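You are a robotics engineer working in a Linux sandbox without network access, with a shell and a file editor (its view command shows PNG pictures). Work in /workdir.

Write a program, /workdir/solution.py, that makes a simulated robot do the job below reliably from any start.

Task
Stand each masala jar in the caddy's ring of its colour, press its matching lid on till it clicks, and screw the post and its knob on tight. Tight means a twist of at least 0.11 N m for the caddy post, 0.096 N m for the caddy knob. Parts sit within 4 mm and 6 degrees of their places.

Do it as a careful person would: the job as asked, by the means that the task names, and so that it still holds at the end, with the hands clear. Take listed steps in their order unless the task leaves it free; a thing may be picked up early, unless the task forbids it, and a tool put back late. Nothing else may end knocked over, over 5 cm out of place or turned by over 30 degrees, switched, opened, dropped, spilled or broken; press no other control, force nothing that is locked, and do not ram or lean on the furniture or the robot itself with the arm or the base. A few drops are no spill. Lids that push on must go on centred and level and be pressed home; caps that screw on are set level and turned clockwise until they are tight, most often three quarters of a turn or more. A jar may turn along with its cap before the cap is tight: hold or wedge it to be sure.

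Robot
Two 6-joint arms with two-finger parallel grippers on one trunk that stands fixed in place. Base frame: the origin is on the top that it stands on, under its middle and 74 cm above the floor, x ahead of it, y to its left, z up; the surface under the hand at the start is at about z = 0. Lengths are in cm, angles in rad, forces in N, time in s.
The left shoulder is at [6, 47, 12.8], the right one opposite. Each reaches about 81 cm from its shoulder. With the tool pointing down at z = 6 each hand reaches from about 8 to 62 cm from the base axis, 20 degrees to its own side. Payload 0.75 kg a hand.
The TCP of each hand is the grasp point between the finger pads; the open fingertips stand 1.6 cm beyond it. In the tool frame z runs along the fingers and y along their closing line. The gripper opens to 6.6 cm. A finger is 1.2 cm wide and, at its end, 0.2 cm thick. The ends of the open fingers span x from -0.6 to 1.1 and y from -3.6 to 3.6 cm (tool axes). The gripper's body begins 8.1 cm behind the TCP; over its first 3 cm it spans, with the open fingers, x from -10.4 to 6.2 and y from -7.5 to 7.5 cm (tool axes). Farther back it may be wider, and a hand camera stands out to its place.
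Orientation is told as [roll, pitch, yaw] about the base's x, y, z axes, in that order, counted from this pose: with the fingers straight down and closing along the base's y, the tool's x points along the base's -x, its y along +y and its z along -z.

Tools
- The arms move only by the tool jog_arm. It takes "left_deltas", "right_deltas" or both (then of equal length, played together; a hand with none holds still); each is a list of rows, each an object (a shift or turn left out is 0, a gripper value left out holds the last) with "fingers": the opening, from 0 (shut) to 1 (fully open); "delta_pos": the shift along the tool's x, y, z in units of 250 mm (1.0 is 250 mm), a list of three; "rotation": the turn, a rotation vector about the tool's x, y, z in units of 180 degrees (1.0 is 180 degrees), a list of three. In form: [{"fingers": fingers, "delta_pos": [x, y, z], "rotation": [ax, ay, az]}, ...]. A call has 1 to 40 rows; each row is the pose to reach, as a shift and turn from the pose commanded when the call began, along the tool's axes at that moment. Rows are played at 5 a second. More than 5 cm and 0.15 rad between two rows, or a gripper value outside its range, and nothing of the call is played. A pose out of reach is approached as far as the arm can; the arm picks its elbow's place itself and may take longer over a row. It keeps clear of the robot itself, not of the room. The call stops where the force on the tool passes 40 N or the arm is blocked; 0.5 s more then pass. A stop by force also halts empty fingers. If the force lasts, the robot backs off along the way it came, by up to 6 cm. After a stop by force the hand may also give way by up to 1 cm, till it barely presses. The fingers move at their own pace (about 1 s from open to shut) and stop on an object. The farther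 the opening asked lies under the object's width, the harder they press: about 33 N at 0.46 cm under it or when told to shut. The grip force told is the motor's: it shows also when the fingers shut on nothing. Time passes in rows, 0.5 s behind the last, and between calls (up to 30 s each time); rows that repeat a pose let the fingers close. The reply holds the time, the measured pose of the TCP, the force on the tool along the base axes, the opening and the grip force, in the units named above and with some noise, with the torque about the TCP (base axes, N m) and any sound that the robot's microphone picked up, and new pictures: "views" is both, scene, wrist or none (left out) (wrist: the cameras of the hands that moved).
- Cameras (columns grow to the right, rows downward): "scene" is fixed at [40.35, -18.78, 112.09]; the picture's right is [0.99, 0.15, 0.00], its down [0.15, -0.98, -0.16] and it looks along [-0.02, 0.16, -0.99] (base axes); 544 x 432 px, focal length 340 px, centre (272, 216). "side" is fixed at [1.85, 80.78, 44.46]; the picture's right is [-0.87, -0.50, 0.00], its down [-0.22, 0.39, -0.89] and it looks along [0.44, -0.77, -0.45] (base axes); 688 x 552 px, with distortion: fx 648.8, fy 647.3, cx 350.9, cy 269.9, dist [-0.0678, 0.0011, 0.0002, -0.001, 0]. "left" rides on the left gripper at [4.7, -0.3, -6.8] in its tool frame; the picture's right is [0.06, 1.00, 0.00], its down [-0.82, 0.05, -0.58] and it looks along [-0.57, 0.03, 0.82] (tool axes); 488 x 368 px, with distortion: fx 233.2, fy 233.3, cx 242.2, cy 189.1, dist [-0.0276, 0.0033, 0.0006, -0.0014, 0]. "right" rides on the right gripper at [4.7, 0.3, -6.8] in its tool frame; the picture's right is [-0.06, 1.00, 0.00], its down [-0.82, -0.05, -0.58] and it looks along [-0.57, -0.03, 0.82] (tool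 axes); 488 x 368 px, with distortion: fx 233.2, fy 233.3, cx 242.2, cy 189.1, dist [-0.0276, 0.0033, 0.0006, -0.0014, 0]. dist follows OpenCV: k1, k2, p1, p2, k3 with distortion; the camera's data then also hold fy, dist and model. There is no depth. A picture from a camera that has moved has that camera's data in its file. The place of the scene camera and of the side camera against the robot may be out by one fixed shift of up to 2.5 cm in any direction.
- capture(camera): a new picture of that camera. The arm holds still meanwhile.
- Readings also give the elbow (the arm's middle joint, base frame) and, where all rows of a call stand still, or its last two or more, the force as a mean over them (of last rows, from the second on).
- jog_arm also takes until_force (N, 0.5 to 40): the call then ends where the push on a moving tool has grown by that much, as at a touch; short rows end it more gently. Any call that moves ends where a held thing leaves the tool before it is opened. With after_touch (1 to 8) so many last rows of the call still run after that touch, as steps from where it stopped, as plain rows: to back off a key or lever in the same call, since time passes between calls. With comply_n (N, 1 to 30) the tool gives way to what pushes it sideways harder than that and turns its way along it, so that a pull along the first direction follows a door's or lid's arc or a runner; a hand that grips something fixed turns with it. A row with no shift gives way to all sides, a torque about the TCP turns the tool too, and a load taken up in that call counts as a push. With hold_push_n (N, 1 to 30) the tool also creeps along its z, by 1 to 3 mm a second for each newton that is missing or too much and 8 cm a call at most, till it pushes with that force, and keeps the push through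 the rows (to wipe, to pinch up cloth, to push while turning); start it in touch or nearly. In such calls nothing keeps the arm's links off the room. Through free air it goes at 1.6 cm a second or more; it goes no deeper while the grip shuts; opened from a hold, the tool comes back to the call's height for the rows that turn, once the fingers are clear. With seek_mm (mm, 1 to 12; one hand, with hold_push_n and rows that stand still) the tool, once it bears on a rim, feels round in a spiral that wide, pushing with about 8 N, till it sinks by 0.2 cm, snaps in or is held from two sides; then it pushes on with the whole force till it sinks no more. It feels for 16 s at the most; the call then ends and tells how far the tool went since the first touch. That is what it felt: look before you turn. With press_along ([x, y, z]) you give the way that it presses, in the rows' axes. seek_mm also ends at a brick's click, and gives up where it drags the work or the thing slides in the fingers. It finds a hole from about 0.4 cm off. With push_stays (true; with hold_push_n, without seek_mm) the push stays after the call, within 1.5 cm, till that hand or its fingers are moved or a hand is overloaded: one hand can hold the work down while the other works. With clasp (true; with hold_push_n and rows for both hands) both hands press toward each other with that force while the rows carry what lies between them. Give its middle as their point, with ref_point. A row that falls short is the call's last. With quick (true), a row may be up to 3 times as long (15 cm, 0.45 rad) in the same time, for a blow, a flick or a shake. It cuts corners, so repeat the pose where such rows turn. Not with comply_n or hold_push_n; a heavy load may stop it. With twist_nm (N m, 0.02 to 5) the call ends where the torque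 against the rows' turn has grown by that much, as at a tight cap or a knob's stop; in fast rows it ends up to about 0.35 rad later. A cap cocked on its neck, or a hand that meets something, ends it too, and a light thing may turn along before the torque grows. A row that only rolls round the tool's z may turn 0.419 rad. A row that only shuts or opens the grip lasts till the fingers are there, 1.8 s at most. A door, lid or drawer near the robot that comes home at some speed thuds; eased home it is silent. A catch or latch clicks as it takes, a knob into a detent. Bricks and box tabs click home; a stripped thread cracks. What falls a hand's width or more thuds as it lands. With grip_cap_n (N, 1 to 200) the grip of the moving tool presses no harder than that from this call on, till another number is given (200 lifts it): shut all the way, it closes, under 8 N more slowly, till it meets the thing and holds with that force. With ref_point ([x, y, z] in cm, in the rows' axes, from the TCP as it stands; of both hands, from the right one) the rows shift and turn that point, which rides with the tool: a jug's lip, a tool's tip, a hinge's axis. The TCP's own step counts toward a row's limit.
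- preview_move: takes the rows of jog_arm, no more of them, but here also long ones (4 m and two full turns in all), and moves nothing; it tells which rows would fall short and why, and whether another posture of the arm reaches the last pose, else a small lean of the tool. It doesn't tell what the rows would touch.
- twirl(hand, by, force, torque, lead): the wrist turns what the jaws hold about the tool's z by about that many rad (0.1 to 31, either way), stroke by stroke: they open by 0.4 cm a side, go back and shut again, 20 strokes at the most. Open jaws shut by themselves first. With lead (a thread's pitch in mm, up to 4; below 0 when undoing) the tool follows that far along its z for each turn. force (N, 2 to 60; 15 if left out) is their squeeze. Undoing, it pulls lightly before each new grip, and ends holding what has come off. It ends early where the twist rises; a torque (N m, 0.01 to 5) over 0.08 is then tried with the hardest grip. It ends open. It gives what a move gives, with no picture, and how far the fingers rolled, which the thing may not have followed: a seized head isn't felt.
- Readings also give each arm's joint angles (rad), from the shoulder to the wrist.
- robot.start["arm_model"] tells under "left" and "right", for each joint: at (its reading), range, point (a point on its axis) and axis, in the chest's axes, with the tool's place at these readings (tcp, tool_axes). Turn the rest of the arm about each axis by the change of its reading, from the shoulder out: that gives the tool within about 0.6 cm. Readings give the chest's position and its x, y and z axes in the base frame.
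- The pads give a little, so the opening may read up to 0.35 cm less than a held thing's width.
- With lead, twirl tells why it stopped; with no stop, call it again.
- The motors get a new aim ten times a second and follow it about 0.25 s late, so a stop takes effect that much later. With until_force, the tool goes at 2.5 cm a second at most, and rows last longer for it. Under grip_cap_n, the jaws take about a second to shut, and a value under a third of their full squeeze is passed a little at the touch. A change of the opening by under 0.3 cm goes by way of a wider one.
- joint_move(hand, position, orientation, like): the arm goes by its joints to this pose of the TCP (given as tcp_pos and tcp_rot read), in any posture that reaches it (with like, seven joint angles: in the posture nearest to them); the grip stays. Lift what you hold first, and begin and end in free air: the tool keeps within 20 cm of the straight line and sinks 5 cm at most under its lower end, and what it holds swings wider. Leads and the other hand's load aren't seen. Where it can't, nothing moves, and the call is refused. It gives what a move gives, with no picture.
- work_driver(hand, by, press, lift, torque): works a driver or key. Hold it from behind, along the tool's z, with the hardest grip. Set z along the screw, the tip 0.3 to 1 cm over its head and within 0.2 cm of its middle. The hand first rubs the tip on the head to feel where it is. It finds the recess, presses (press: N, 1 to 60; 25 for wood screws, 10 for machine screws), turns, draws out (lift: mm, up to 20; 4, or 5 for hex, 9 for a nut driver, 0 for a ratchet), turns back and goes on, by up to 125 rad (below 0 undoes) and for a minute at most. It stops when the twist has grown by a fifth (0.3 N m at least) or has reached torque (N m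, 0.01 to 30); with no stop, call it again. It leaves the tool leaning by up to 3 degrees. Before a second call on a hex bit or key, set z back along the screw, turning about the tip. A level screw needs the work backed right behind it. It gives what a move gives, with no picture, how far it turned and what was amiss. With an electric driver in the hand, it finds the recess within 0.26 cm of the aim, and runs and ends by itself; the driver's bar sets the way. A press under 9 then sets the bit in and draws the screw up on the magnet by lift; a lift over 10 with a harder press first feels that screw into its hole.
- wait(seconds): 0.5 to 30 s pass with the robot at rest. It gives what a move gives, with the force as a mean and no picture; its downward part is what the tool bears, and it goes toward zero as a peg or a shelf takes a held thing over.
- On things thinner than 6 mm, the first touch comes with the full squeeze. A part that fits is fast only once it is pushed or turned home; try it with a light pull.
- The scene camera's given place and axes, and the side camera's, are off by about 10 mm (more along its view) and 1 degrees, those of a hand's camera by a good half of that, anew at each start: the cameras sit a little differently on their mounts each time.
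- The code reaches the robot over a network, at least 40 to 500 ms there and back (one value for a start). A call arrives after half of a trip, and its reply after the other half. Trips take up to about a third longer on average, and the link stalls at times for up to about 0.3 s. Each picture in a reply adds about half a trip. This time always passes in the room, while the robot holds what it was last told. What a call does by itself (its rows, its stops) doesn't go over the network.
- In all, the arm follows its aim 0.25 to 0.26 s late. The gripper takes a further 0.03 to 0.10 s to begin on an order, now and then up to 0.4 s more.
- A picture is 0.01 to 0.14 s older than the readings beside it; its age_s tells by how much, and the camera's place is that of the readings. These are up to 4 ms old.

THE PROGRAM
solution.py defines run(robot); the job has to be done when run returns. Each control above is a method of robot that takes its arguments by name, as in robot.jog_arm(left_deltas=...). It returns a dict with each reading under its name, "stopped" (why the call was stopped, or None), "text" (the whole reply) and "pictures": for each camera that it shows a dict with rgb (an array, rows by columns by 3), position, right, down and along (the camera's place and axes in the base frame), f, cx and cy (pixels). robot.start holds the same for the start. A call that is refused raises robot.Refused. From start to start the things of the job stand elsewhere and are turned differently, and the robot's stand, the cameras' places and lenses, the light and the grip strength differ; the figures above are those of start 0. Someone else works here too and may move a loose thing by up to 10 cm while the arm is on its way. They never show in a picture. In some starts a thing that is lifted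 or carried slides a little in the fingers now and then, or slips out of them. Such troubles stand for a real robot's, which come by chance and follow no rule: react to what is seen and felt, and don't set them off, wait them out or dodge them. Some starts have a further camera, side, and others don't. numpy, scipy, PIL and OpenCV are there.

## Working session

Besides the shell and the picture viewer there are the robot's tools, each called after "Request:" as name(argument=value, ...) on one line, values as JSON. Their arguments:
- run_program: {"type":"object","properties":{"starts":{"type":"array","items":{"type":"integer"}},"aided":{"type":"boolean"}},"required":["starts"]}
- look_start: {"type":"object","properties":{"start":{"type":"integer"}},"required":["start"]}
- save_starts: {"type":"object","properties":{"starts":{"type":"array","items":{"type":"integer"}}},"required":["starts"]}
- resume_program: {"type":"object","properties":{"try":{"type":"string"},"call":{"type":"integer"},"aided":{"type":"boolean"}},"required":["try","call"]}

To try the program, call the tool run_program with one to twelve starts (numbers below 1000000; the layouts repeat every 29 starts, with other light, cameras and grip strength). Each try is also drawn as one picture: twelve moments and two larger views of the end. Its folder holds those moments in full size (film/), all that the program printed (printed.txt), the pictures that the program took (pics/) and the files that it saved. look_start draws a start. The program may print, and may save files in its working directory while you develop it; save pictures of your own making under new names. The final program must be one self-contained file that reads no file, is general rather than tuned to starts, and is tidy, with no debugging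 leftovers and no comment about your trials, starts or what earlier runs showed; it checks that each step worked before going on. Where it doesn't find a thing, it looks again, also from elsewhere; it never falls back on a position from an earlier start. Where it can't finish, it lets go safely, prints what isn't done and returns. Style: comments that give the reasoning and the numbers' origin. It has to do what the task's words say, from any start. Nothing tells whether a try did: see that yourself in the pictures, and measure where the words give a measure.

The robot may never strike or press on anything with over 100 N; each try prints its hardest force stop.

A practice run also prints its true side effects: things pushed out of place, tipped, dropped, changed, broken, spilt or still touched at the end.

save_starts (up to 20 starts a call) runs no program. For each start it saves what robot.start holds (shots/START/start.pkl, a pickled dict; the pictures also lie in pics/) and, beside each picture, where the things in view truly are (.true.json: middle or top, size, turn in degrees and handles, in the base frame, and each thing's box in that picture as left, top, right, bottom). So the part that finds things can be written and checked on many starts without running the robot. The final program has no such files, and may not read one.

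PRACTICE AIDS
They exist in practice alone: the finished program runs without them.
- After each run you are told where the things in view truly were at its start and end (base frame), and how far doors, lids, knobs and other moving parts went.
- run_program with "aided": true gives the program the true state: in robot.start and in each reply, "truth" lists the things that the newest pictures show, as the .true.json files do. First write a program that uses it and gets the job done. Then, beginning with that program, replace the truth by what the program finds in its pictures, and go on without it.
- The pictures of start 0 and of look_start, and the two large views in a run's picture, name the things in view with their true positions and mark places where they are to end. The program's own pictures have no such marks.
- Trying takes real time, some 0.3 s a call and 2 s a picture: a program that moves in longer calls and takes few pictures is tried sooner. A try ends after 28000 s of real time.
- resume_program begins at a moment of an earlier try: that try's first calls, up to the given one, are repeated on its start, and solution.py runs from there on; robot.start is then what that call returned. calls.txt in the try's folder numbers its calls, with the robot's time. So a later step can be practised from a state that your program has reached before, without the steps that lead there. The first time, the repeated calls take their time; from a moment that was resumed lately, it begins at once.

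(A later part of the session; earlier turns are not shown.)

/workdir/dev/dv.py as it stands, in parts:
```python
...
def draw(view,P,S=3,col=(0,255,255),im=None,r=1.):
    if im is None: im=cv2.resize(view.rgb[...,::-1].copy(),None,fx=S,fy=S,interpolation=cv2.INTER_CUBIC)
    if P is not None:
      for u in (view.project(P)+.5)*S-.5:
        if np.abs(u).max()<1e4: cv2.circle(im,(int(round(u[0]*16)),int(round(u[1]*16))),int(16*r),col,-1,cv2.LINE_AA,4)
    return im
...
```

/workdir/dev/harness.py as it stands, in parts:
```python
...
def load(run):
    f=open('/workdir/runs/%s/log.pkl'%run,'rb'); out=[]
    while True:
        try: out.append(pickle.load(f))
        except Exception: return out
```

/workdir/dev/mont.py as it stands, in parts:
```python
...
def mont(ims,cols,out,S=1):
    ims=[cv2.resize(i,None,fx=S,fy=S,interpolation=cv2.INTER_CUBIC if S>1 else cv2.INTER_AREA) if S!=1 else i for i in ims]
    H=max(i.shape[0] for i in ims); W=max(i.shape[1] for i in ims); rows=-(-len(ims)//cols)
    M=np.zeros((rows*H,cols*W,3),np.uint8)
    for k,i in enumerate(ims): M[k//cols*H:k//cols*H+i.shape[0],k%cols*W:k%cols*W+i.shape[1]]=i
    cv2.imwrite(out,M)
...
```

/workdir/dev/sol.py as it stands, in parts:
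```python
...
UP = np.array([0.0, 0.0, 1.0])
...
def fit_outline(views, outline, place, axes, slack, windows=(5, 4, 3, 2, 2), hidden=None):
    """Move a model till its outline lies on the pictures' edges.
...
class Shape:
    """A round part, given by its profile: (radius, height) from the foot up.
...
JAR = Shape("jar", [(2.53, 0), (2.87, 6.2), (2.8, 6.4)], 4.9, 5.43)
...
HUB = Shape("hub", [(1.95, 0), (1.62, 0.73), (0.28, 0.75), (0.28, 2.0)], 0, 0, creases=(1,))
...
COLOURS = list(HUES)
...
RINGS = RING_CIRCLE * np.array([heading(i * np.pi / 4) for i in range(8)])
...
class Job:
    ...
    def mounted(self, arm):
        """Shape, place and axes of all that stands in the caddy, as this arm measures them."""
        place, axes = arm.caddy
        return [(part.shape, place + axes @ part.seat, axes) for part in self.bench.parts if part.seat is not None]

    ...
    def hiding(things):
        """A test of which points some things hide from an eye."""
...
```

```bash
cd /workdir; cat dev/harness.py dev/watch.py dev/dv.py dev/mont.py; ls runs/017_start8 runs/017_start8/ov | head -120; tail -n 60 runs/017_start8/detail.txt
```

```text
import sys,os,pickle,time,copy
sys.path.insert(0,'/workdir/dev')
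import numpy as np, sol
np.set_printoptions(precision=2,suppress=True,linewidth=200)
class Rec:
    """robot proxy: counts and logs the calls"""
    def __init__(s,robot,n=0):
        s._r=robot; s.start=robot.start; s.Refused=robot.Refused; s.n=n; s.tag=''; s.f=open('log.pkl','wb'); s.tx=open('replies.txt','w'); s.dump('start',{},robot.start); s.truth=robot.start.get('truth')
    def dump(s,name,kw,r):
        e=dict(r); e.update(call=name,kw=kw,tag=s.tag,n=s.n); pickle.dump(e,s.f); s.f.flush()
        k={a:(len(b) if a.endswith('deltas') else b) for a,b in kw.items()}
        h='left' if 'left_deltas' in kw or kw.get('hand')=='left' else 'right'
        extra=[l for l in r['text'].split('\n') if not l.startswith(('left_','right_','chest','t:','left joints','right joints'))] if name!='start' else []
        s.tx.write('%d t=%s %s %s %s | %s %s F%s T%s w%s g%s | %s\n'%(s.n,r.get('t'),s.tag,name,k,r.get(h+'_tcp_pos'),r.get(h+'_tcp_rot'),r.get(h+'_force'),r.get(h+'_ft_torque'),r.get(h+'_width'),r.get(h+'_grip_force'),' / '.join(extra))); s.tx.flush()
    def __getattr__(s,name):
        if name.startswith('__'): raise AttributeError(name)
        f=getattr(s._r,name)
        def call(**kw):
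            s.n+=1; r=f(**kw); s.dump(name,kw,r); s.truth=r.get('truth') or s.truth; return r
        return call
    def __reduce__(s): return (str,('robot',))
def checkpoint(rec,state,name=''):
    pickle.dump(state,open('state_%d.pkl'%rec.n,'wb')); print('checkpoint',rec.n,name,flush=True)
def restore(robot,run,n):
    return Rec(robot,n),pickle.load(open('/workdir/runs/%s/state_%d.pkl'%(run,n),'rb'))
def load(run):
    f=open('/workdir/runs/%s/log.pkl'%run,'rb'); out=[]
    while True:
        try: out.append(pickle.load(f))
        except Exception: return out
"""Development wrappers: log calls, fits and steps, draw overlays, write checkpoints."""
from harness import *
import sol, traceback
from sol import *
from dv import draw
STATE={}
def log(*a): print(*a,file=STATE['f'],flush=True)
def truth_of(part,p):
    T=[t for t in STATE['rec'].truth or [] if t['name'].endswith(part.shape.name)]
    if not T: return ''
    t=min(T,key=lambda t:apart(np.array(t['centre']),p)); return 'true %s tilt %s'%(t['centre'],t['tilt'])
def install(rec):
    STATE['rec']=rec; STATE['f']=open('detail.txt','w')
    if STATE.get('done'): return
    STATE['done']=True
    fo=sol.fit_outline
    def fit(views,outline,place,axes,slack,*a,**k):
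        f=fo(views,outline,place,axes,slack,*a,**k); who=sys._getframe(1).f_code.co_name
        if who not in('match_rings','match_fingers'):
            n=STATE['rec'].n; log('  [%d] fit %s: d %s turn %s sup %.2f n %d sd %s'%(n,who,f.place-place,np.degrees(turn_vector(f.axes@np.array(axes).T)),f.support,f.count,(10*f.spread[:3])))
            v=views[0]; P=f.place+outline(f.axes.T@(v.eye-f.place))[0]@f.axes.T
            key=(n,id(v)); im=STATE['im'] if STATE.get('key')==key else None
            im=draw(v,P,2,(0,255,255) if who!='measure_caddy' else (255,255,0),im); STATE['key'],STATE['im']=key,im
            os.makedirs('ov',exist_ok=True); cv2.imwrite('ov/%03d.jpg'%n,im)
        return f
    sol.fit_outline=fit
    st=sol.Arm.steer
    def steer(self,point,goal,axes,**k):
        r=st(self,point,goal,axes,**k); m=self.at(point)-goal
        if m[2]<-50: m[2]+=99
        u=heading(bearing(goal-self.shoulder)); h=[l for l in self.reply['text'].split('\n') if 'heard' in l]
        log('  [%d] steer r %.2f t %.2f z %.2f ang %.3f F %s'%(STATE['rec'].n,m@u,m@np.cross(UP,u),m[2],np.linalg.norm(turn_vector(axes@self.pose[1].T)),self.reply[self.side+'_force']),*h)
        return r
    sol.Arm.steer=steer
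    def wrapm(name):
        f=getattr(sol.Job,name)
        def g(self,*a,**k):
            rec=STATE['rec']; rec.tag=name
            log('[%d t=%s] %s'%(rec.n,max(x.reply['t'] for x in self.arms),name),*[getattr(x,'name',getattr(x,'side','')) for x in a])
            if name=='trip': pickle.dump(self,open('state_%d.pkl'%rec.n,'wb'))
            try: r=f(self,*a,**k)
            except Trouble as e:
                log('  TROUBLE in',name,e); raise
            if name=='plan': log('  plan',r[0].side,'lean %.2f yaws %.2f %.2f'%r[1:4],'from',a[0].place,'wait',r[4])
            if name=='pick' and r: log('  width',a[0].opening,'grip',a[0].reply[a[0].side+'_grip_force'])
            if name=='check_seat': log('  seat off',a[1].seat-self.seat_of(a[1]),'tilt %.1f'%np.degrees(tilt(a[1].axes)),truth_of(a[1],a[1].place))
            return r
        setattr(sol.Job,name,g)
    for n in ('trip','plan','pick','put_down','bring_over','stand_jar','press_lid','find_thread','screw','check_seat','search','recover','find_caddy'):
        if hasattr(sol.Job,n): wrapm(n)
sol.Shape.__reduce__=lambda s:(shape_named,(s.name,))
def shape_named(n): return getattr(sol,n.upper())
def resume(robot,run,n):
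    rec,job=restore(robot,run,n); job.robot=rec
    for a in job.arms: a.robot=rec
    install(rec); return rec,job
import sys,os,pickle,time
sys.path.insert(0,'/workdir/dev')
from sol import *
from mont import mont
np.set_printoptions(precision=3,suppress=True,linewidth=200)
def draw(view,P,S=3,col=(0,255,255),im=None,r=1.):
    if im is None: im=cv2.resize(view.rgb[...,::-1].copy(),None,fx=S,fy=S,interpolation=cv2.INTER_CUBIC)
    if P is not None:
      for u in (view.project(P)+.5)*S-.5:
        if np.abs(u).max()<1e4: cv2.circle(im,(int(round(u[0]*16)),int(round(u[1]*16))),int(16*r),col,-1,cv2.LINE_AA,4)
    return im
def world_outline(shape,view,place,axes=LEVEL):
    return place+shape.outline(axes.T@(view.eye-place))[0]@axes.T
def crop(im,view,place,S,half):
    u=(view.project(place)*S).astype(int); im=cv2.copyMakeBorder(im,half,half,half,half,0)
    u=np.clip(u,0,[im.shape[1]-2*half,im.shape[0]-2*half])
    return im[u[1]:u[1]+2*half,u[0]:u[0]+2*half]
class Fake:
    def __init__(s,start): s.start=start
def view_of(arm,e):
    arm.reply=e; return arm.view()
def calibrated(log,h):
    arm=Arm(Fake(log[0]),h); t=[t for t in log[0]['truth'] if 'caddy' in t['name']][0]; arm.caddy=(np.array(t['centre'])*[1,1,0],LEVEL)
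    V=[view_of(arm,e) for e in log if e['tag']=='cal' and not e['stopped'] and h in e['pictures']]
    F=[match_rings(v,*arm.caddy) for v in V]; k=[i for i,f in enumerate(F) if f.support>.6]
    rms=arm.adjust([V[i] for i in k],[F[i].matches[0] for i in k],arm.match_fingers(V))
    print(h,len(k),'rms %.2f'%rms,np.degrees(arm.offsets),arm.mount[0],arm.caddy[0],np.degrees(bearing(arm.caddy[1][:,0])))
    return arm
import sys,cv2,numpy as np
def mont(ims,cols,out,S=1):
    ims=[cv2.resize(i,None,fx=S,fy=S,interpolation=cv2.INTER_CUBIC if S>1 else cv2.INTER_AREA) if S!=1 else i for i in ims]
    H=max(i.shape[0] for i in ims); W=max(i.shape[1] for i in ims); rows=-(-len(ims)//cols)
    M=np.zeros((rows*H,cols*W,3),np.uint8)
    for k,i in enumerate(ims): M[k//cols*H:k//cols*H+i.shape[0],k%cols*W:k%cols*W+i.shape[1]]=i
    cv2.imwrite(out,M)
if __name__=='__main__':
    out,cols,S=sys.argv[1],int(sys.argv[2]),float(sys.argv[3]); ims=[]
    for f in sys.argv[4:]:
        i=cv2.imread(f); cv2.putText(i,f.split('/')[-1][:-4],(3,14),0,.45,(0,255,255),1); ims.append(i)
    mont(ims,cols,out,S)
runs/017_start8:
calls.txt
detail.txt
film
film.png
log.pkl
ov
pics
printed.txt
replies.txt
solution.py
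state_110.pkl
state_125.pkl
state_141.pkl
state_156.pkl
state_27.pkl
state_42.pkl
state_63.pkl
state_76.pkl
state_94.pkl

runs/017_start8/ov:
028.jpg
030.jpg
035.jpg
037.jpg
042.jpg
044.jpg
046.jpg
051.jpg
053.jpg
063.jpg
065.jpg
067.jpg
071.jpg
076.jpg
078.jpg
080.jpg
086.jpg
088.jpg
094.jpg
095.jpg
097.jpg
101.jpg
103.jpg
110.jpg
112.jpg
114.jpg
118.jpg
120.jpg
125.jpg
127.jpg
129.jpg
133.jpg
135.jpg
141.jpg
142.jpg
144.jpg
148.jpg
150.jpg
156.jpg
158.jpg
160.jpg
164.jpg
[126 t=257.4] pick left green jar 
  [127] fit spot: d [-0.073 -0.117  0.04 ] turn [ 0. -0. -0.] sup 0.89 n 95 sd [0.074 0.063 0.258]
  [129] steer r 0.05 t -0.01 z -0.11 ang 0.012 F [0.8, -0.6, 1.6]
  [129] fit pick: d [ 0.009  0.01  -0.161] turn [ 0. -0.  0.] sup 0.85 n 91 sd [0.058 0.045 0.125]
  [130] steer r -0.03 t -0.04 z 0.11 ang 0.014 F [0.9, 0.7, 2.0]
  [131] steer r 0.06 t 0.01 z -0.01 ang 0.013 F [-0.2, 0.0, 1.7]
  width 5.37 grip 32.1
[132 t=266.0] bring_over left 
  [133] fit measure_load: d [ 0.096  0.015 -0.088] turn [-0.112  0.079  0.   ] sup 0.88 n 75 sd [0.101 0.085 0.085]
  [133] fit measure_caddy: d [-0.042 -0.035  0.017] turn [-0.    0.   -0.08] sup 0.74 n 168 sd [0.071 0.042 0.118]
  [135] steer r 0.03 t 0.05 z -0.05 ang 0.011 F [0.5, -0.9, 1.5]
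  [135] fit measure_load: d [-0.001  0.01   0.022] turn [0.073 0.024 0.   ] sup 0.87 n 73 sd [0.102 0.08  0.086]
  [136] steer r 0.03 t 0.05 z -0.08 ang 0.011 F [-0.6, -0.7, 0.9]
[136 t=275.6] stand_jar left  
  [137] steer r 0.02 t 0.02 z 0.05 ang 0.009 F [-0.2, -0.8, 2.0]
  [138] steer r -0.01 t 0.02 z 0.12 ang 0.009 F [0.1, -0.1, 6.2]
  [139] steer r 0.04 t 0.03 z 0.21 ang 0.010 F [0.2, 0.0, 11.2]
[141 t=281.5] check_seat left green jar 
  [141] fit measure_caddy: d [-0.025  0.023 -0.003] turn [-0.     0.     0.061] sup 0.67 n 269 sd [0.051 0.038 0.083]
  [141] fit check_seat: d [-0.047 -0.01   0.146] turn [-0.287  0.373  0.   ] sup 0.96 n 105 sd [0.125 0.107 0.198]
  seat off [ 0.021 -0.049  0.   ] tilt 0.5 true [28.1, 3.7, 4.4] tilt 0
[141 t=281.5] trip white jar
[141 t=281.5] plan white jar
  plan left lean 0.00 yaws -0.13 -0.84 from [37.008 43.011  0.2  ] wait None
[141 t=281.5] pick left white jar 
  [142] fit spot: d [ 0.122 -0.058 -0.123] turn [-0.  0.  0.] sup 0.67 n 72 sd [0.096 0.063 0.282]
  [144] steer r 0.01 t -0.08 z -0.07 ang 0.012 F [-0.4, -0.4, 1.0]
  [144] fit pick: d [-0.147 -0.107  0.318] turn [ 0. -0. -0.] sup 0.80 n 86 sd [0.057 0.041 0.114]
  [145] steer r 0.12 t 0.03 z 0.10 ang 0.011 F [0.1, -0.2, 2.9]
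  [146] steer r -0.02 t 0.02 z 0.01 ang 0.010 F [0.0, 0.0, 2.6]
  width 5.42 grip 33.8
[147 t=292.0] bring_over left 
  [148] fit measure_load: d [ 0.027  0.064 -0.016] turn [ 0.388 -0.003 -0.   ] sup 0.89 n 75 sd [0.089 0.091 0.092]
  [148] fit measure_caddy: d [ 0.037  0.042 -0.044] turn [ 0.    -0.    -0.041] sup 0.68 n 186 sd [0.044 0.054 0.135]
  [150] steer r -0.04 t 0.00 z -0.12 ang 0.009 F [1.2, -1.0, 2.6]
  [150] fit measure_load: d [ 0.01  -0.008  0.025] turn [ 0.117 -0.024 -0.   ] sup 0.88 n 74 sd [0.097 0.095 0.087]
  [151] steer r 0.08 t -0.01 z 0.08 ang 0.010 F [-0.3, -0.5, 1.7]
[151 t=299.9] stand_jar left  
  [152] steer r -0.04 t 0.00 z -0.00 ang 0.011 F [-0.9, 0.1, 2.3]
  [153] steer r 0.03 t 0.01 z 0.11 ang 0.011 F [0.1, 0.7, 5.4]
  [154] steer r 0.12 t 0.01 z 0.20 ang 0.015 F [0.1, 0.3, 11.2]
[156 t=306.1] check_seat left white jar 
  [156] fit measure_caddy: d [-0.017 -0.002  0.074] turn [ 0.    -0.     0.005] sup 0.67 n 298 sd [0.038 0.047 0.084]
  [156] fit check_seat: d [-0.061  0.123 -0.043] turn [ 1.592  0.143 -0.   ] sup 0.83 n 89 sd [0.117 0.113 0.244]
  seat off [0.041 0.043 0.   ] tilt 1.6 true [37.5, 12.5, 4.4] tilt 0
[156 t=306.1] trip pink jar
[156 t=306.1] plan pink jar
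  plan right lean 0.35 yaws 0.09 0.96 from [ 56.868 -42.48    0.2  ] wait None
[157 t=310.0] pick right pink jar 
  [158] fit spot: d [ 0.143  0.025 -0.379] turn [-0. -0.  0.] sup 0.93 n 96 sd [0.11  0.05  0.182]
  [160] steer r 0.18 t 0.04 z 0.17 ang 0.012 F [0.4, 0.0, 2.4]
  [160] fit pick: d [-0.031  0.072 -0.089] turn [-0.  0.  0.] sup 0.77 n 72 sd [0.067 0.036 0.079]
  [161] steer r 0.08 t 0.01 z 0.09 ang 0.012 F [-0.1, -0.3, 1.8]
  [162] steer r -0.02 t 0.01 z 0.00 ang 0.012 F [0.2, 0.2, 2.2]
  width 5.37 grip 32.5
[163 t=319.4] bring_over right 
  [164] fit measure_load: d [ 0.06   0.151 -0.146] turn [ 1.513  0.569 -0.   ] sup 0.71 n 59 sd [0.079 0.098 0.058]
  [164] fit measure_caddy: d [ 0.117 -0.12   0.201] turn [-0.     0.     0.904] sup 0.38 n 75 sd [0.165 0.095 0.255]
  TROUBLE in bring_over the caddy is not where it was
  TROUBLE in trip the caddy is not where it was
```

View /workdir/runs/017_start8/ov/164.jpg

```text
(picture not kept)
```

```bash
cd /workdir; sed -n 1,125p runs/017_start8/detail.txt | cut -c1-150 | grep -E "plan |measure_caddy|seat off|check_seat:|trip"; cat runs/017_start8/printed.txt | tail -20
```

```text
[27 t=85.3] trip blue jar
[27 t=85.3] plan blue jar
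  plan right lean 0.45 yaws 0.73 0.87 from [ 37.961 -18.221   0.2  ] wait None
  [35] fit measure_caddy: d [ 0.033 -0.093 -0.042] turn [-0.     0.    -0.048] sup 1.00 n 89 sd [0.09  0.229 0.215]
  [42] fit measure_caddy: d [ 0.026 -0.002 -0.023] turn [-0.     0.     0.081] sup 0.98 n 88 sd [0.074 0.136 0.139]
  [42] fit check_seat: d [-0.007 -0.076  0.065] turn [ 0.867 -0.294  0.   ] sup 0.73 n 72 sd [0.117 0.186 0.134]
  seat off [ 0.05  -0.123  0.   ] tilt 0.9 true [46.3, 3.0, 4.4] tilt 0
[42 t=108.1] trip yellow jar
[42 t=108.1] plan yellow jar
  plan left lean 0.45 yaws -0.51 -1.64 from [46.618 24.159  0.2  ] wait None
  [51] fit measure_caddy: d [ 0.06  -0.012  0.076] turn [-0.     0.     0.154] sup 0.98 n 123 sd [0.06  0.092 0.106]
  [63] fit measure_caddy: d [-0.032 -0.043 -0.   ] turn [ 0.    -0.    -0.312] sup 0.96 n 111 sd [0.067 0.086 0.115]
  [63] fit check_seat: d [-0.008  0.095 -0.116] turn [ 2.119 -0.422 -0.   ] sup 0.74 n 63 sd [0.185 0.276 0.167]
  seat off [0.027 0.124 0.   ] tilt 2.2 true [43.3, -3.3, 4.4] tilt 0
[63 t=141.2] trip red jar
[63 t=141.2] plan red jar
  plan right lean 0.00 yaws 0.61 1.38 from [ 47.593 -18.221   0.2  ] wait [15.    0.04  0.  ]
[76 t=165.8] trip red jar
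[76 t=165.8] plan red jar
  plan left lean 0.00 yaws -1.38 -0.79 from [15.183  0.234  0.396] wait None
  [86] fit measure_caddy: d [ 0.01   0.041 -0.091] turn [-0.     0.     0.093] sup 0.89 n 168 sd [0.047 0.075 0.138]
  [94] fit measure_caddy: d [ 0.014 -0.037  0.02 ] turn [ 0.    -0.     0.097] sup 0.84 n 168 sd [0.042 0.067 0.108]
  [94] fit check_seat: d [-0.041  0.062  0.192] turn [-0.073 -0.309 -0.   ] sup 0.88 n 94 sd [0.127 0.113 0.207]
  seat off [-0.019  0.022  0.   ] tilt 0.3 true [43.8, 9.7, 4.4] tilt 0
[94 t=197.4] trip purple jar
[94 t=197.4] plan purple jar
  plan left lean 0.35 yaws -1.20 -0.35 from [13.35  28.225  0.2  ] wait None
  [101] fit measure_caddy: d [ 0.021  0.003 -0.046] turn [ 0.     0.    -0.057] sup 0.65 n 164 sd [0.102 0.081 0.145]
  [110] fit measure_caddy: d [-0.043  0.029  0.432] turn [ 0.    -0.    -0.534] sup 0.44 n 97 sd [0.113 0.083 0.165]
  [110] fit check_seat: d [-0.232  0.1    0.158] turn [0.372 1.041 0.   ] sup 0.79 n 84 sd [0.135 0.114 0.16 ]
  seat off [-0.281 -0.027  0.   ] tilt 1.1 true [36.7, -5.7, 4.4] tilt 0
[110 t=223.4] trip orange jar
[110 t=223.4] plan orange jar
  plan right lean 0.00 yaws 0.41 2.26 from [ 49.733 -28.21    0.2  ] wait None
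Traceback (most recent call last):
  File "solution.py", line 8, in run
    if part.seat is None: job.trip(part)
                          ~~~~~~~~^^^^^^
  File "/workdir/dev/watch.py", line 41, in g
    try: r=f(self,*a,**k)
           ~^^^^^^^^^^^^^
  File "/workdir/dev/sol.py", line 1172, in trip
    goal, axes = self.bring_over(arm, tool_axes(end_yaw, lean))
                 ~~~~~~~~~~~~~~~^^^^^^^^^^^^^^^^^^^^^^^^^^^^^^^
  File "/workdir/dev/watch.py", line 41, in g
    try: r=f(self,*a,**k)
           ~^^^^^^^^^^^^^
  File "/workdir/dev/sol.py", line 1088, in bring_over
    raise Trouble("the caddy is not where it was")
sol.Trouble: the caddy is not where it was
```

```bash
cd /workdir; cat > dev/t10.py <<'EOF'
from watch import *
from dv import *
import glob
run='017_start8'
L={e['n']:e for e in load(run)}
S=sorted(int(f.split('_')[-1][:-4]) for f in glob.glob('/workdir/runs/%s/state_*.pkl'%run))
def state(n): return pickle.load(open('/workdir/runs/%s/state_%d.pkl'%(run,n),'rb'))
cases=[]
for n in (63,94,110,125,141,156):
    job=state(n); e=L[n]; side=list(e['pictures'])[0]; arm=[a for a in job.arms if a.side==side][0]
    arm.reply=e; cases.append((n,job,arm,arm.view()))
def outline(job,arm,view,ring,rim,kinds):
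    place,axes=arm.caddy; things=job.mounted(arm)
    filled=[p.colour for p in job.bench.parts if p.seat is not None and p.shape is JAR]
    rings=[(ring,place+axes@(RINGS[i]+UP),axes) for i,c in enumerate(COLOURS)]
    hub=(HUB,place+UP,axes); base=(rim,place,axes)
    out=[]
    for t in things+rings+[hub,base]:
        kind='ring' if t[0] is ring else t[0].name
        if kind not in kinds: continue
        p,tn=t[0].outline(axes.T@(view.eye-t[1]),0.4); p=t[1]+p@axes.T
        sh=~job.hiding([o for o in things+rings if o is not t and not (kind=='ring' and o[0] is ring and 0)])(view.eye,p)
        out.append(np.hstack([(p[sh]-place)@axes,tn[sh]]))
    return np.hsplit(np.vstack(out),2)
if __name__=='__main__':
  ims=[]
  ring=Shape('ring',[(3.26,0),(3.26,1.8)],0,0); rim=Shape('rim',[(12.5,0),(12.5,1.0)],0,0)
  for n,job,arm,view in cases:
    o=outline(job,arm,view,ring,rim,('jar','ring','hub','rim'))
    f=fit_outline([view],lambda e:o,*arm.caddy,[.3,.3,.15,0,0,.02],(12,10,8,6,4,3,2,2))
    print(n,f.support,f.count,f.place-arm.caddy[0])
    ims.append(draw(view,f.place+o[0]@f.axes.T,2))
  mont(ims[2:],2,'/workdir/tmp/a.png')
EOF
cd dev; python3 t10.py
```

```text
63 0.6446700507614214 127 [-0.017 -0.106 -0.044]
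94 0.769041769041769 313 [-0.005 -0.002  0.085]
110 0.6027777777777777 217 [-0.011 -0.017  0.281]
125 0.7560975609756098 310 [ 0.014 -0.013  0.101]
141 0.6737588652482269 380 [ 0.024 -0.006  0.044]
156 0.7707317073170732 474 [ 0.013 -0.023  0.054]
```

View /workdir/tmp/a.png

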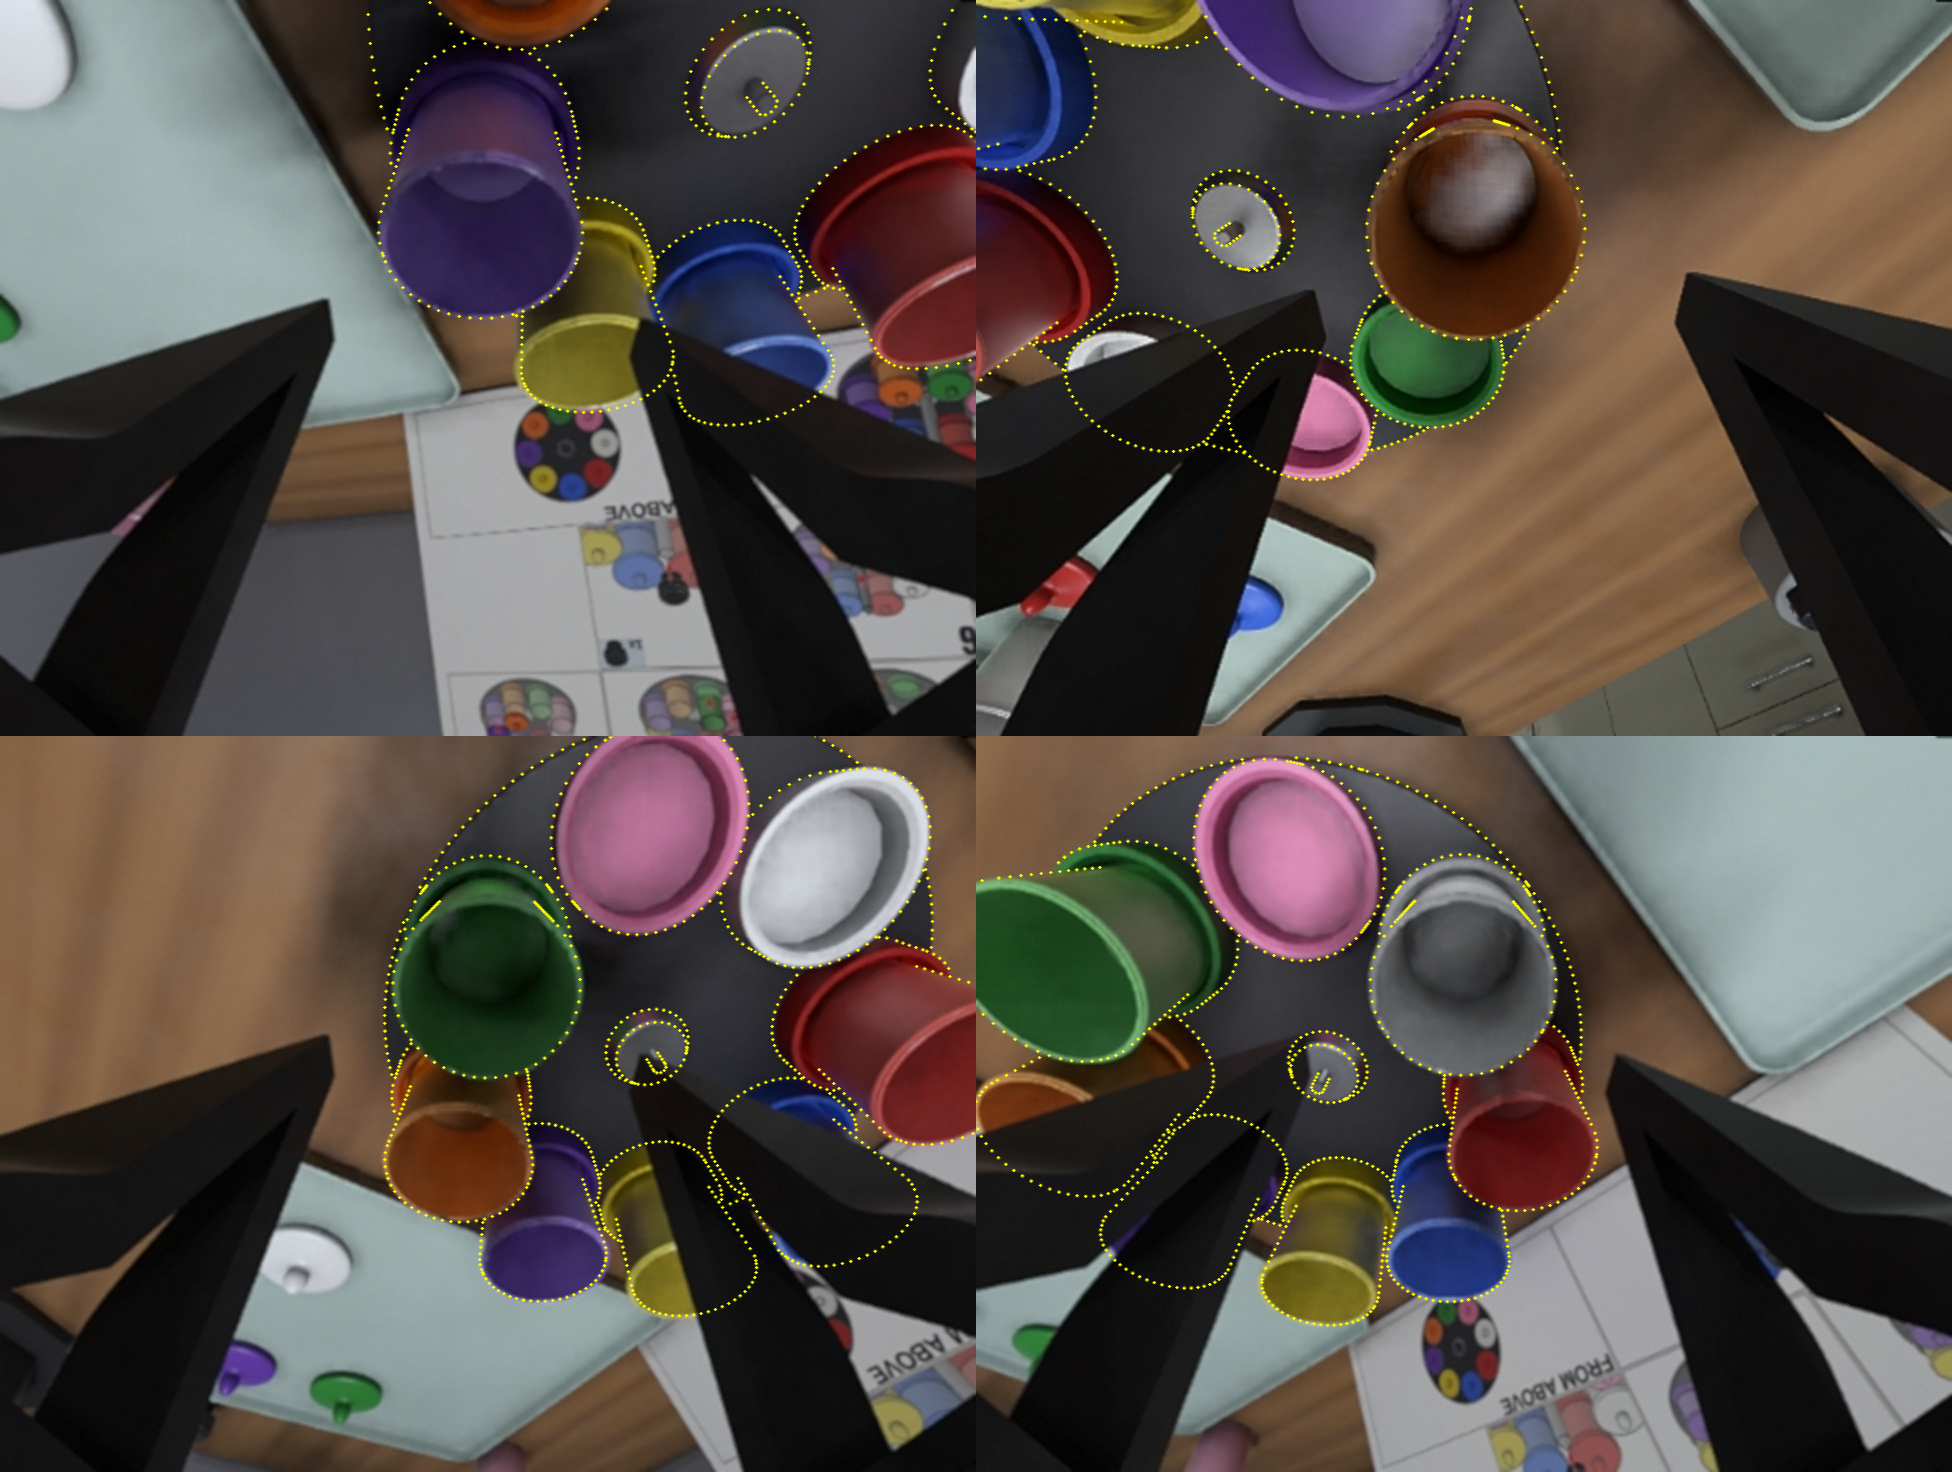

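```bash
cd /workdir; sed -n 20,62p runs/017_start8/detail.txt | cut -c1-150; sed -n 50,58p runs/017_start8/replies.txt | cut -c1-220; for r in runs/015_start*; do grep -o " g[0-9.]* " $r/replies.txt | sort -k1.3 -n | tail -1; done; grep -h "grip" runs/017_start8/detail.txt
```

```text
  [40] steer r 0.02 t -0.08 z 0.01 ang 0.004 F [0.6, -0.2, 1.9]
[42 t=108.1] check_seat right blue jar 
  [42] fit measure_caddy: d [ 0.026 -0.002 -0.023] turn [-0.     0.     0.081] sup 0.98 n 88 sd [0.074 0.136 0.139]
  [42] fit check_seat: d [-0.007 -0.076  0.065] turn [ 0.867 -0.294  0.   ] sup 0.73 n 72 sd [0.117 0.186 0.134]
  seat off [ 0.05  -0.123  0.   ] tilt 0.9 true [46.3, 3.0, 4.4] tilt 0
[42 t=108.1] trip yellow jar
[42 t=108.1] plan yellow jar
  plan left lean 0.45 yaws -0.51 -1.64 from [46.618 24.159  0.2  ] wait None
[43 t=113.0] pick left yellow jar 
  [44] fit spot: d [-0.159  0.15   0.176] turn [ 0. -0. -0.] sup 0.82 n 87 sd [0.13  0.087 0.22 ]
  [46] steer r 0.38 t 0.02 z 0.35 ang 0.006 F [-0.9, 0.1, 0.9]
  [46] fit pick: d [-0.065  0.014  0.032] turn [-0.  0. -0.] sup 0.80 n 79 sd [0.082 0.056 0.097]
  [47] steer r 0.05 t -0.03 z 2.73 ang 0.006 F [3.0, -1.0, 0.0]
  [48] steer r 0.06 t -0.02 z 0.63 ang 0.008 F [0.2, 0.2, 2.0]
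  [49] steer r 0.06 t -0.02 z -0.00 ang 0.009 F [0.6, 0.0, 2.6]
  width 5.42 grip 33.3
[50 t=123.0] bring_over left 
  [51] fit measure_load: d [-0.016 -0.115  0.004] turn [ 0.283  0.283 -0.   ] sup 0.70 n 56 sd [0.101 0.143 0.082]
  [51] fit measure_caddy: d [ 0.06  -0.012  0.076] turn [-0.     0.     0.154] sup 0.98 n 123 sd [0.06  0.092 0.106]
  [53] steer r -0.12 t -0.11 z -0.85 ang 0.015 F [2.2, -3.3, -2.4]
  [53] fit measure_load: d [0.018 0.246 0.044] turn [ 1.377 -0.718 -0.   ] sup 0.55 n 44 sd [0.124 0.209 0.122]
  [53] fit measure_load: d [-0.004  0.249  0.655] turn [ 2.427  0.03  -0.   ] sup 0.49 n 39 sd [0.124 0.22  0.131]
  [53] fit measure_load: d [0.015 0.072 0.798] turn [ 1.535 -0.199 -0.   ] sup 0.47 n 39 sd [0.18  0.481 0.693]
  [54] steer r -0.12 t 0.12 z -0.47 ang 0.014 F [8.6, -8.5, -1.0]
  [55] steer r -0.10 t 0.11 z 1.54 ang 0.012 F [-0.3, -0.2, -3.3]
  [56] steer r 0.08 t 0.09 z 1.80 ang 0.007 F [-0.9, 0.9, -2.1]
  [57] steer r 0.09 t 0.08 z 1.83 ang 0.008 F [7.5, -7.2, 1.1]
  [58] steer r 0.01 t -0.02 z 1.59 ang 0.009 F [8.3, -8.2, 0.3]
[58 t=135.2] stand_jar left  
  [59] steer r -0.13 t -0.01 z 0.02 ang 0.013 F [8.3, -8.0, 0.0]
  [60] steer r -0.00 t -0.02 z 0.50 ang 0.010 F [4.2, -6.0, 1.5]
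  [61] steer r 0.02 t -0.05 z 0.26 ang 0.010 F [3.7, -3.8, 0.9]
[63 t=141.2] check_seat left yellow jar 
  [63] fit measure_caddy: d [-0.032 -0.043 -0.   ] turn [ 0.    -0.    -0.312] sup 0.96 n 111 sd [0.067 0.086 0.115]
  [63] fit check_seat: d [-0.008  0.095 -0.116] turn [ 2.119 -0.422 -0.   ] sup 0.74 n 63 sd [0.185 0.276 0.167]
  seat off [0.027 0.124 0.   ] tilt 2.2 true [43.3, -3.3, 4.4] tilt 0
[63 t=141.2] trip red jar
[63 t=141.2] plan red jar
  plan right lean 0.00 yaws 0.61 1.38 from [ 47.593 -18.221   0.2  ] wait [15.    0.04  0.  ]
[64 t=146.2] pick right red jar 
  [65] fit spot: d [-0.     0.04   0.162] turn [ 0. -0. -0.] sup 0.95 n 104 sd [0.047 0.052 0.184]
  [67] steer r 0.14 t -0.06 z 0.60 ang 0.009 F [1.1, -0.4, 1.5]
  [67] fit pick: d [-0.038 -0.003 -0.063] turn [-0. -0.  0.] sup 0.86 n 94 sd [0.038 0.037 0.097]
49 t=121.5 pick jog_arm {'left_deltas': 1} | [46.63, 24.33, 6.42] [0.009, -0.452, -0.491] F[0.6, 0.0, 2.6] T[0.05, 0.11, 0.03] w6.6 g0.0 | 
50 t=123.0 pick jog_arm {'left_deltas': 1} | [46.66, 24.31, 6.35] [0.009, -0.452, -0.499] F[-0.5, 0.6, 5.5] T[0.24, 0.06, 0.02] w5.42 g33.3 | 
51 t=127.5 bring_over jog_arm {'left_deltas': 18, 'views': 'wrist'} | [43.53, 2.35, 15.55] [0.002, -0.412, -1.602] F[-6.1, 5.4, -2.3] T[-0.06, -0.1, 0.03] w5.42 g32.9 | 
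52 t=129.5 bring_over jog_arm {'left_deltas': 6} | [43.3, -2.91, 9.73] [0.002, -0.419, -1.606] F[4.8, -5.7, 1.0] T[0.13, 0.06, -0.05] w5.42 g33.2 | 
53 t=130.8 bring_over jog_arm {'left_deltas': 3, 'views': 'wrist'} | [43.14, -2.93, 8.6] [-0.005, -0.423, -1.606] F[2.2, -3.3, -2.4] T[-0.07, -0.09, 0.05] w5.42 g32.7 | 
54 t=131.8 bring_over jog_arm {'left_deltas': 1} | [43.32, -2.91, 8.38] [-0.009, -0.445, -1.606] F[8.6, -8.5, -1.0] T[0.13, 0.02, -0.02] w5.42 g32.9 | 
55 t=132.7 bring_over jog_arm {'left_deltas': 1} | [43.32, -2.92, 8.43] [-0.009, -0.447, -1.605] F[-0.3, -0.2, -3.3] T[-0.04, -0.03, 0.0] w5.42 g32.8 | 
56 t=133.5 bring_over jog_arm {'left_deltas': 1} | [43.39, -3.04, 8.69] [-0.005, -0.452, -1.606] F[-0.9, 0.9, -2.1] T[-0.09, -0.09, 0.04] w5.42 g32.6 | 
57 t=134.4 bring_over jog_arm {'left_deltas': 1} | [43.38, -3.06, 8.72] [-0.004, -0.452, -1.606] F[7.5, -7.2, 1.1] T[0.13, 0.1, -0.09] w5.42 g32.8 | 
 g0.1 
 g0.1 
 g0.2 
 g0.2 
 g0.2 
 g0.1 
  width 5.47 grip 32.9
  width 5.42 grip 33.3
  width 5.48 grip 33.1
  width 5.42 grip 32.8
  width 5.43 grip 33.2
  width 5.38 grip 32.6
  width 5.37 grip 32.1
  width 5.42 grip 33.8
  width 5.37 grip 32.5
```

```bash
cd /workdir; python3 dev/mont.py tmp/a.png 2 0.9 runs/017_start8/ov/051.jpg runs/017_start8/ov/053.jpg runs/017_start8/ov/063.jpg runs/017_start8/ov/101.jpg
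```

```text
(no output)
```

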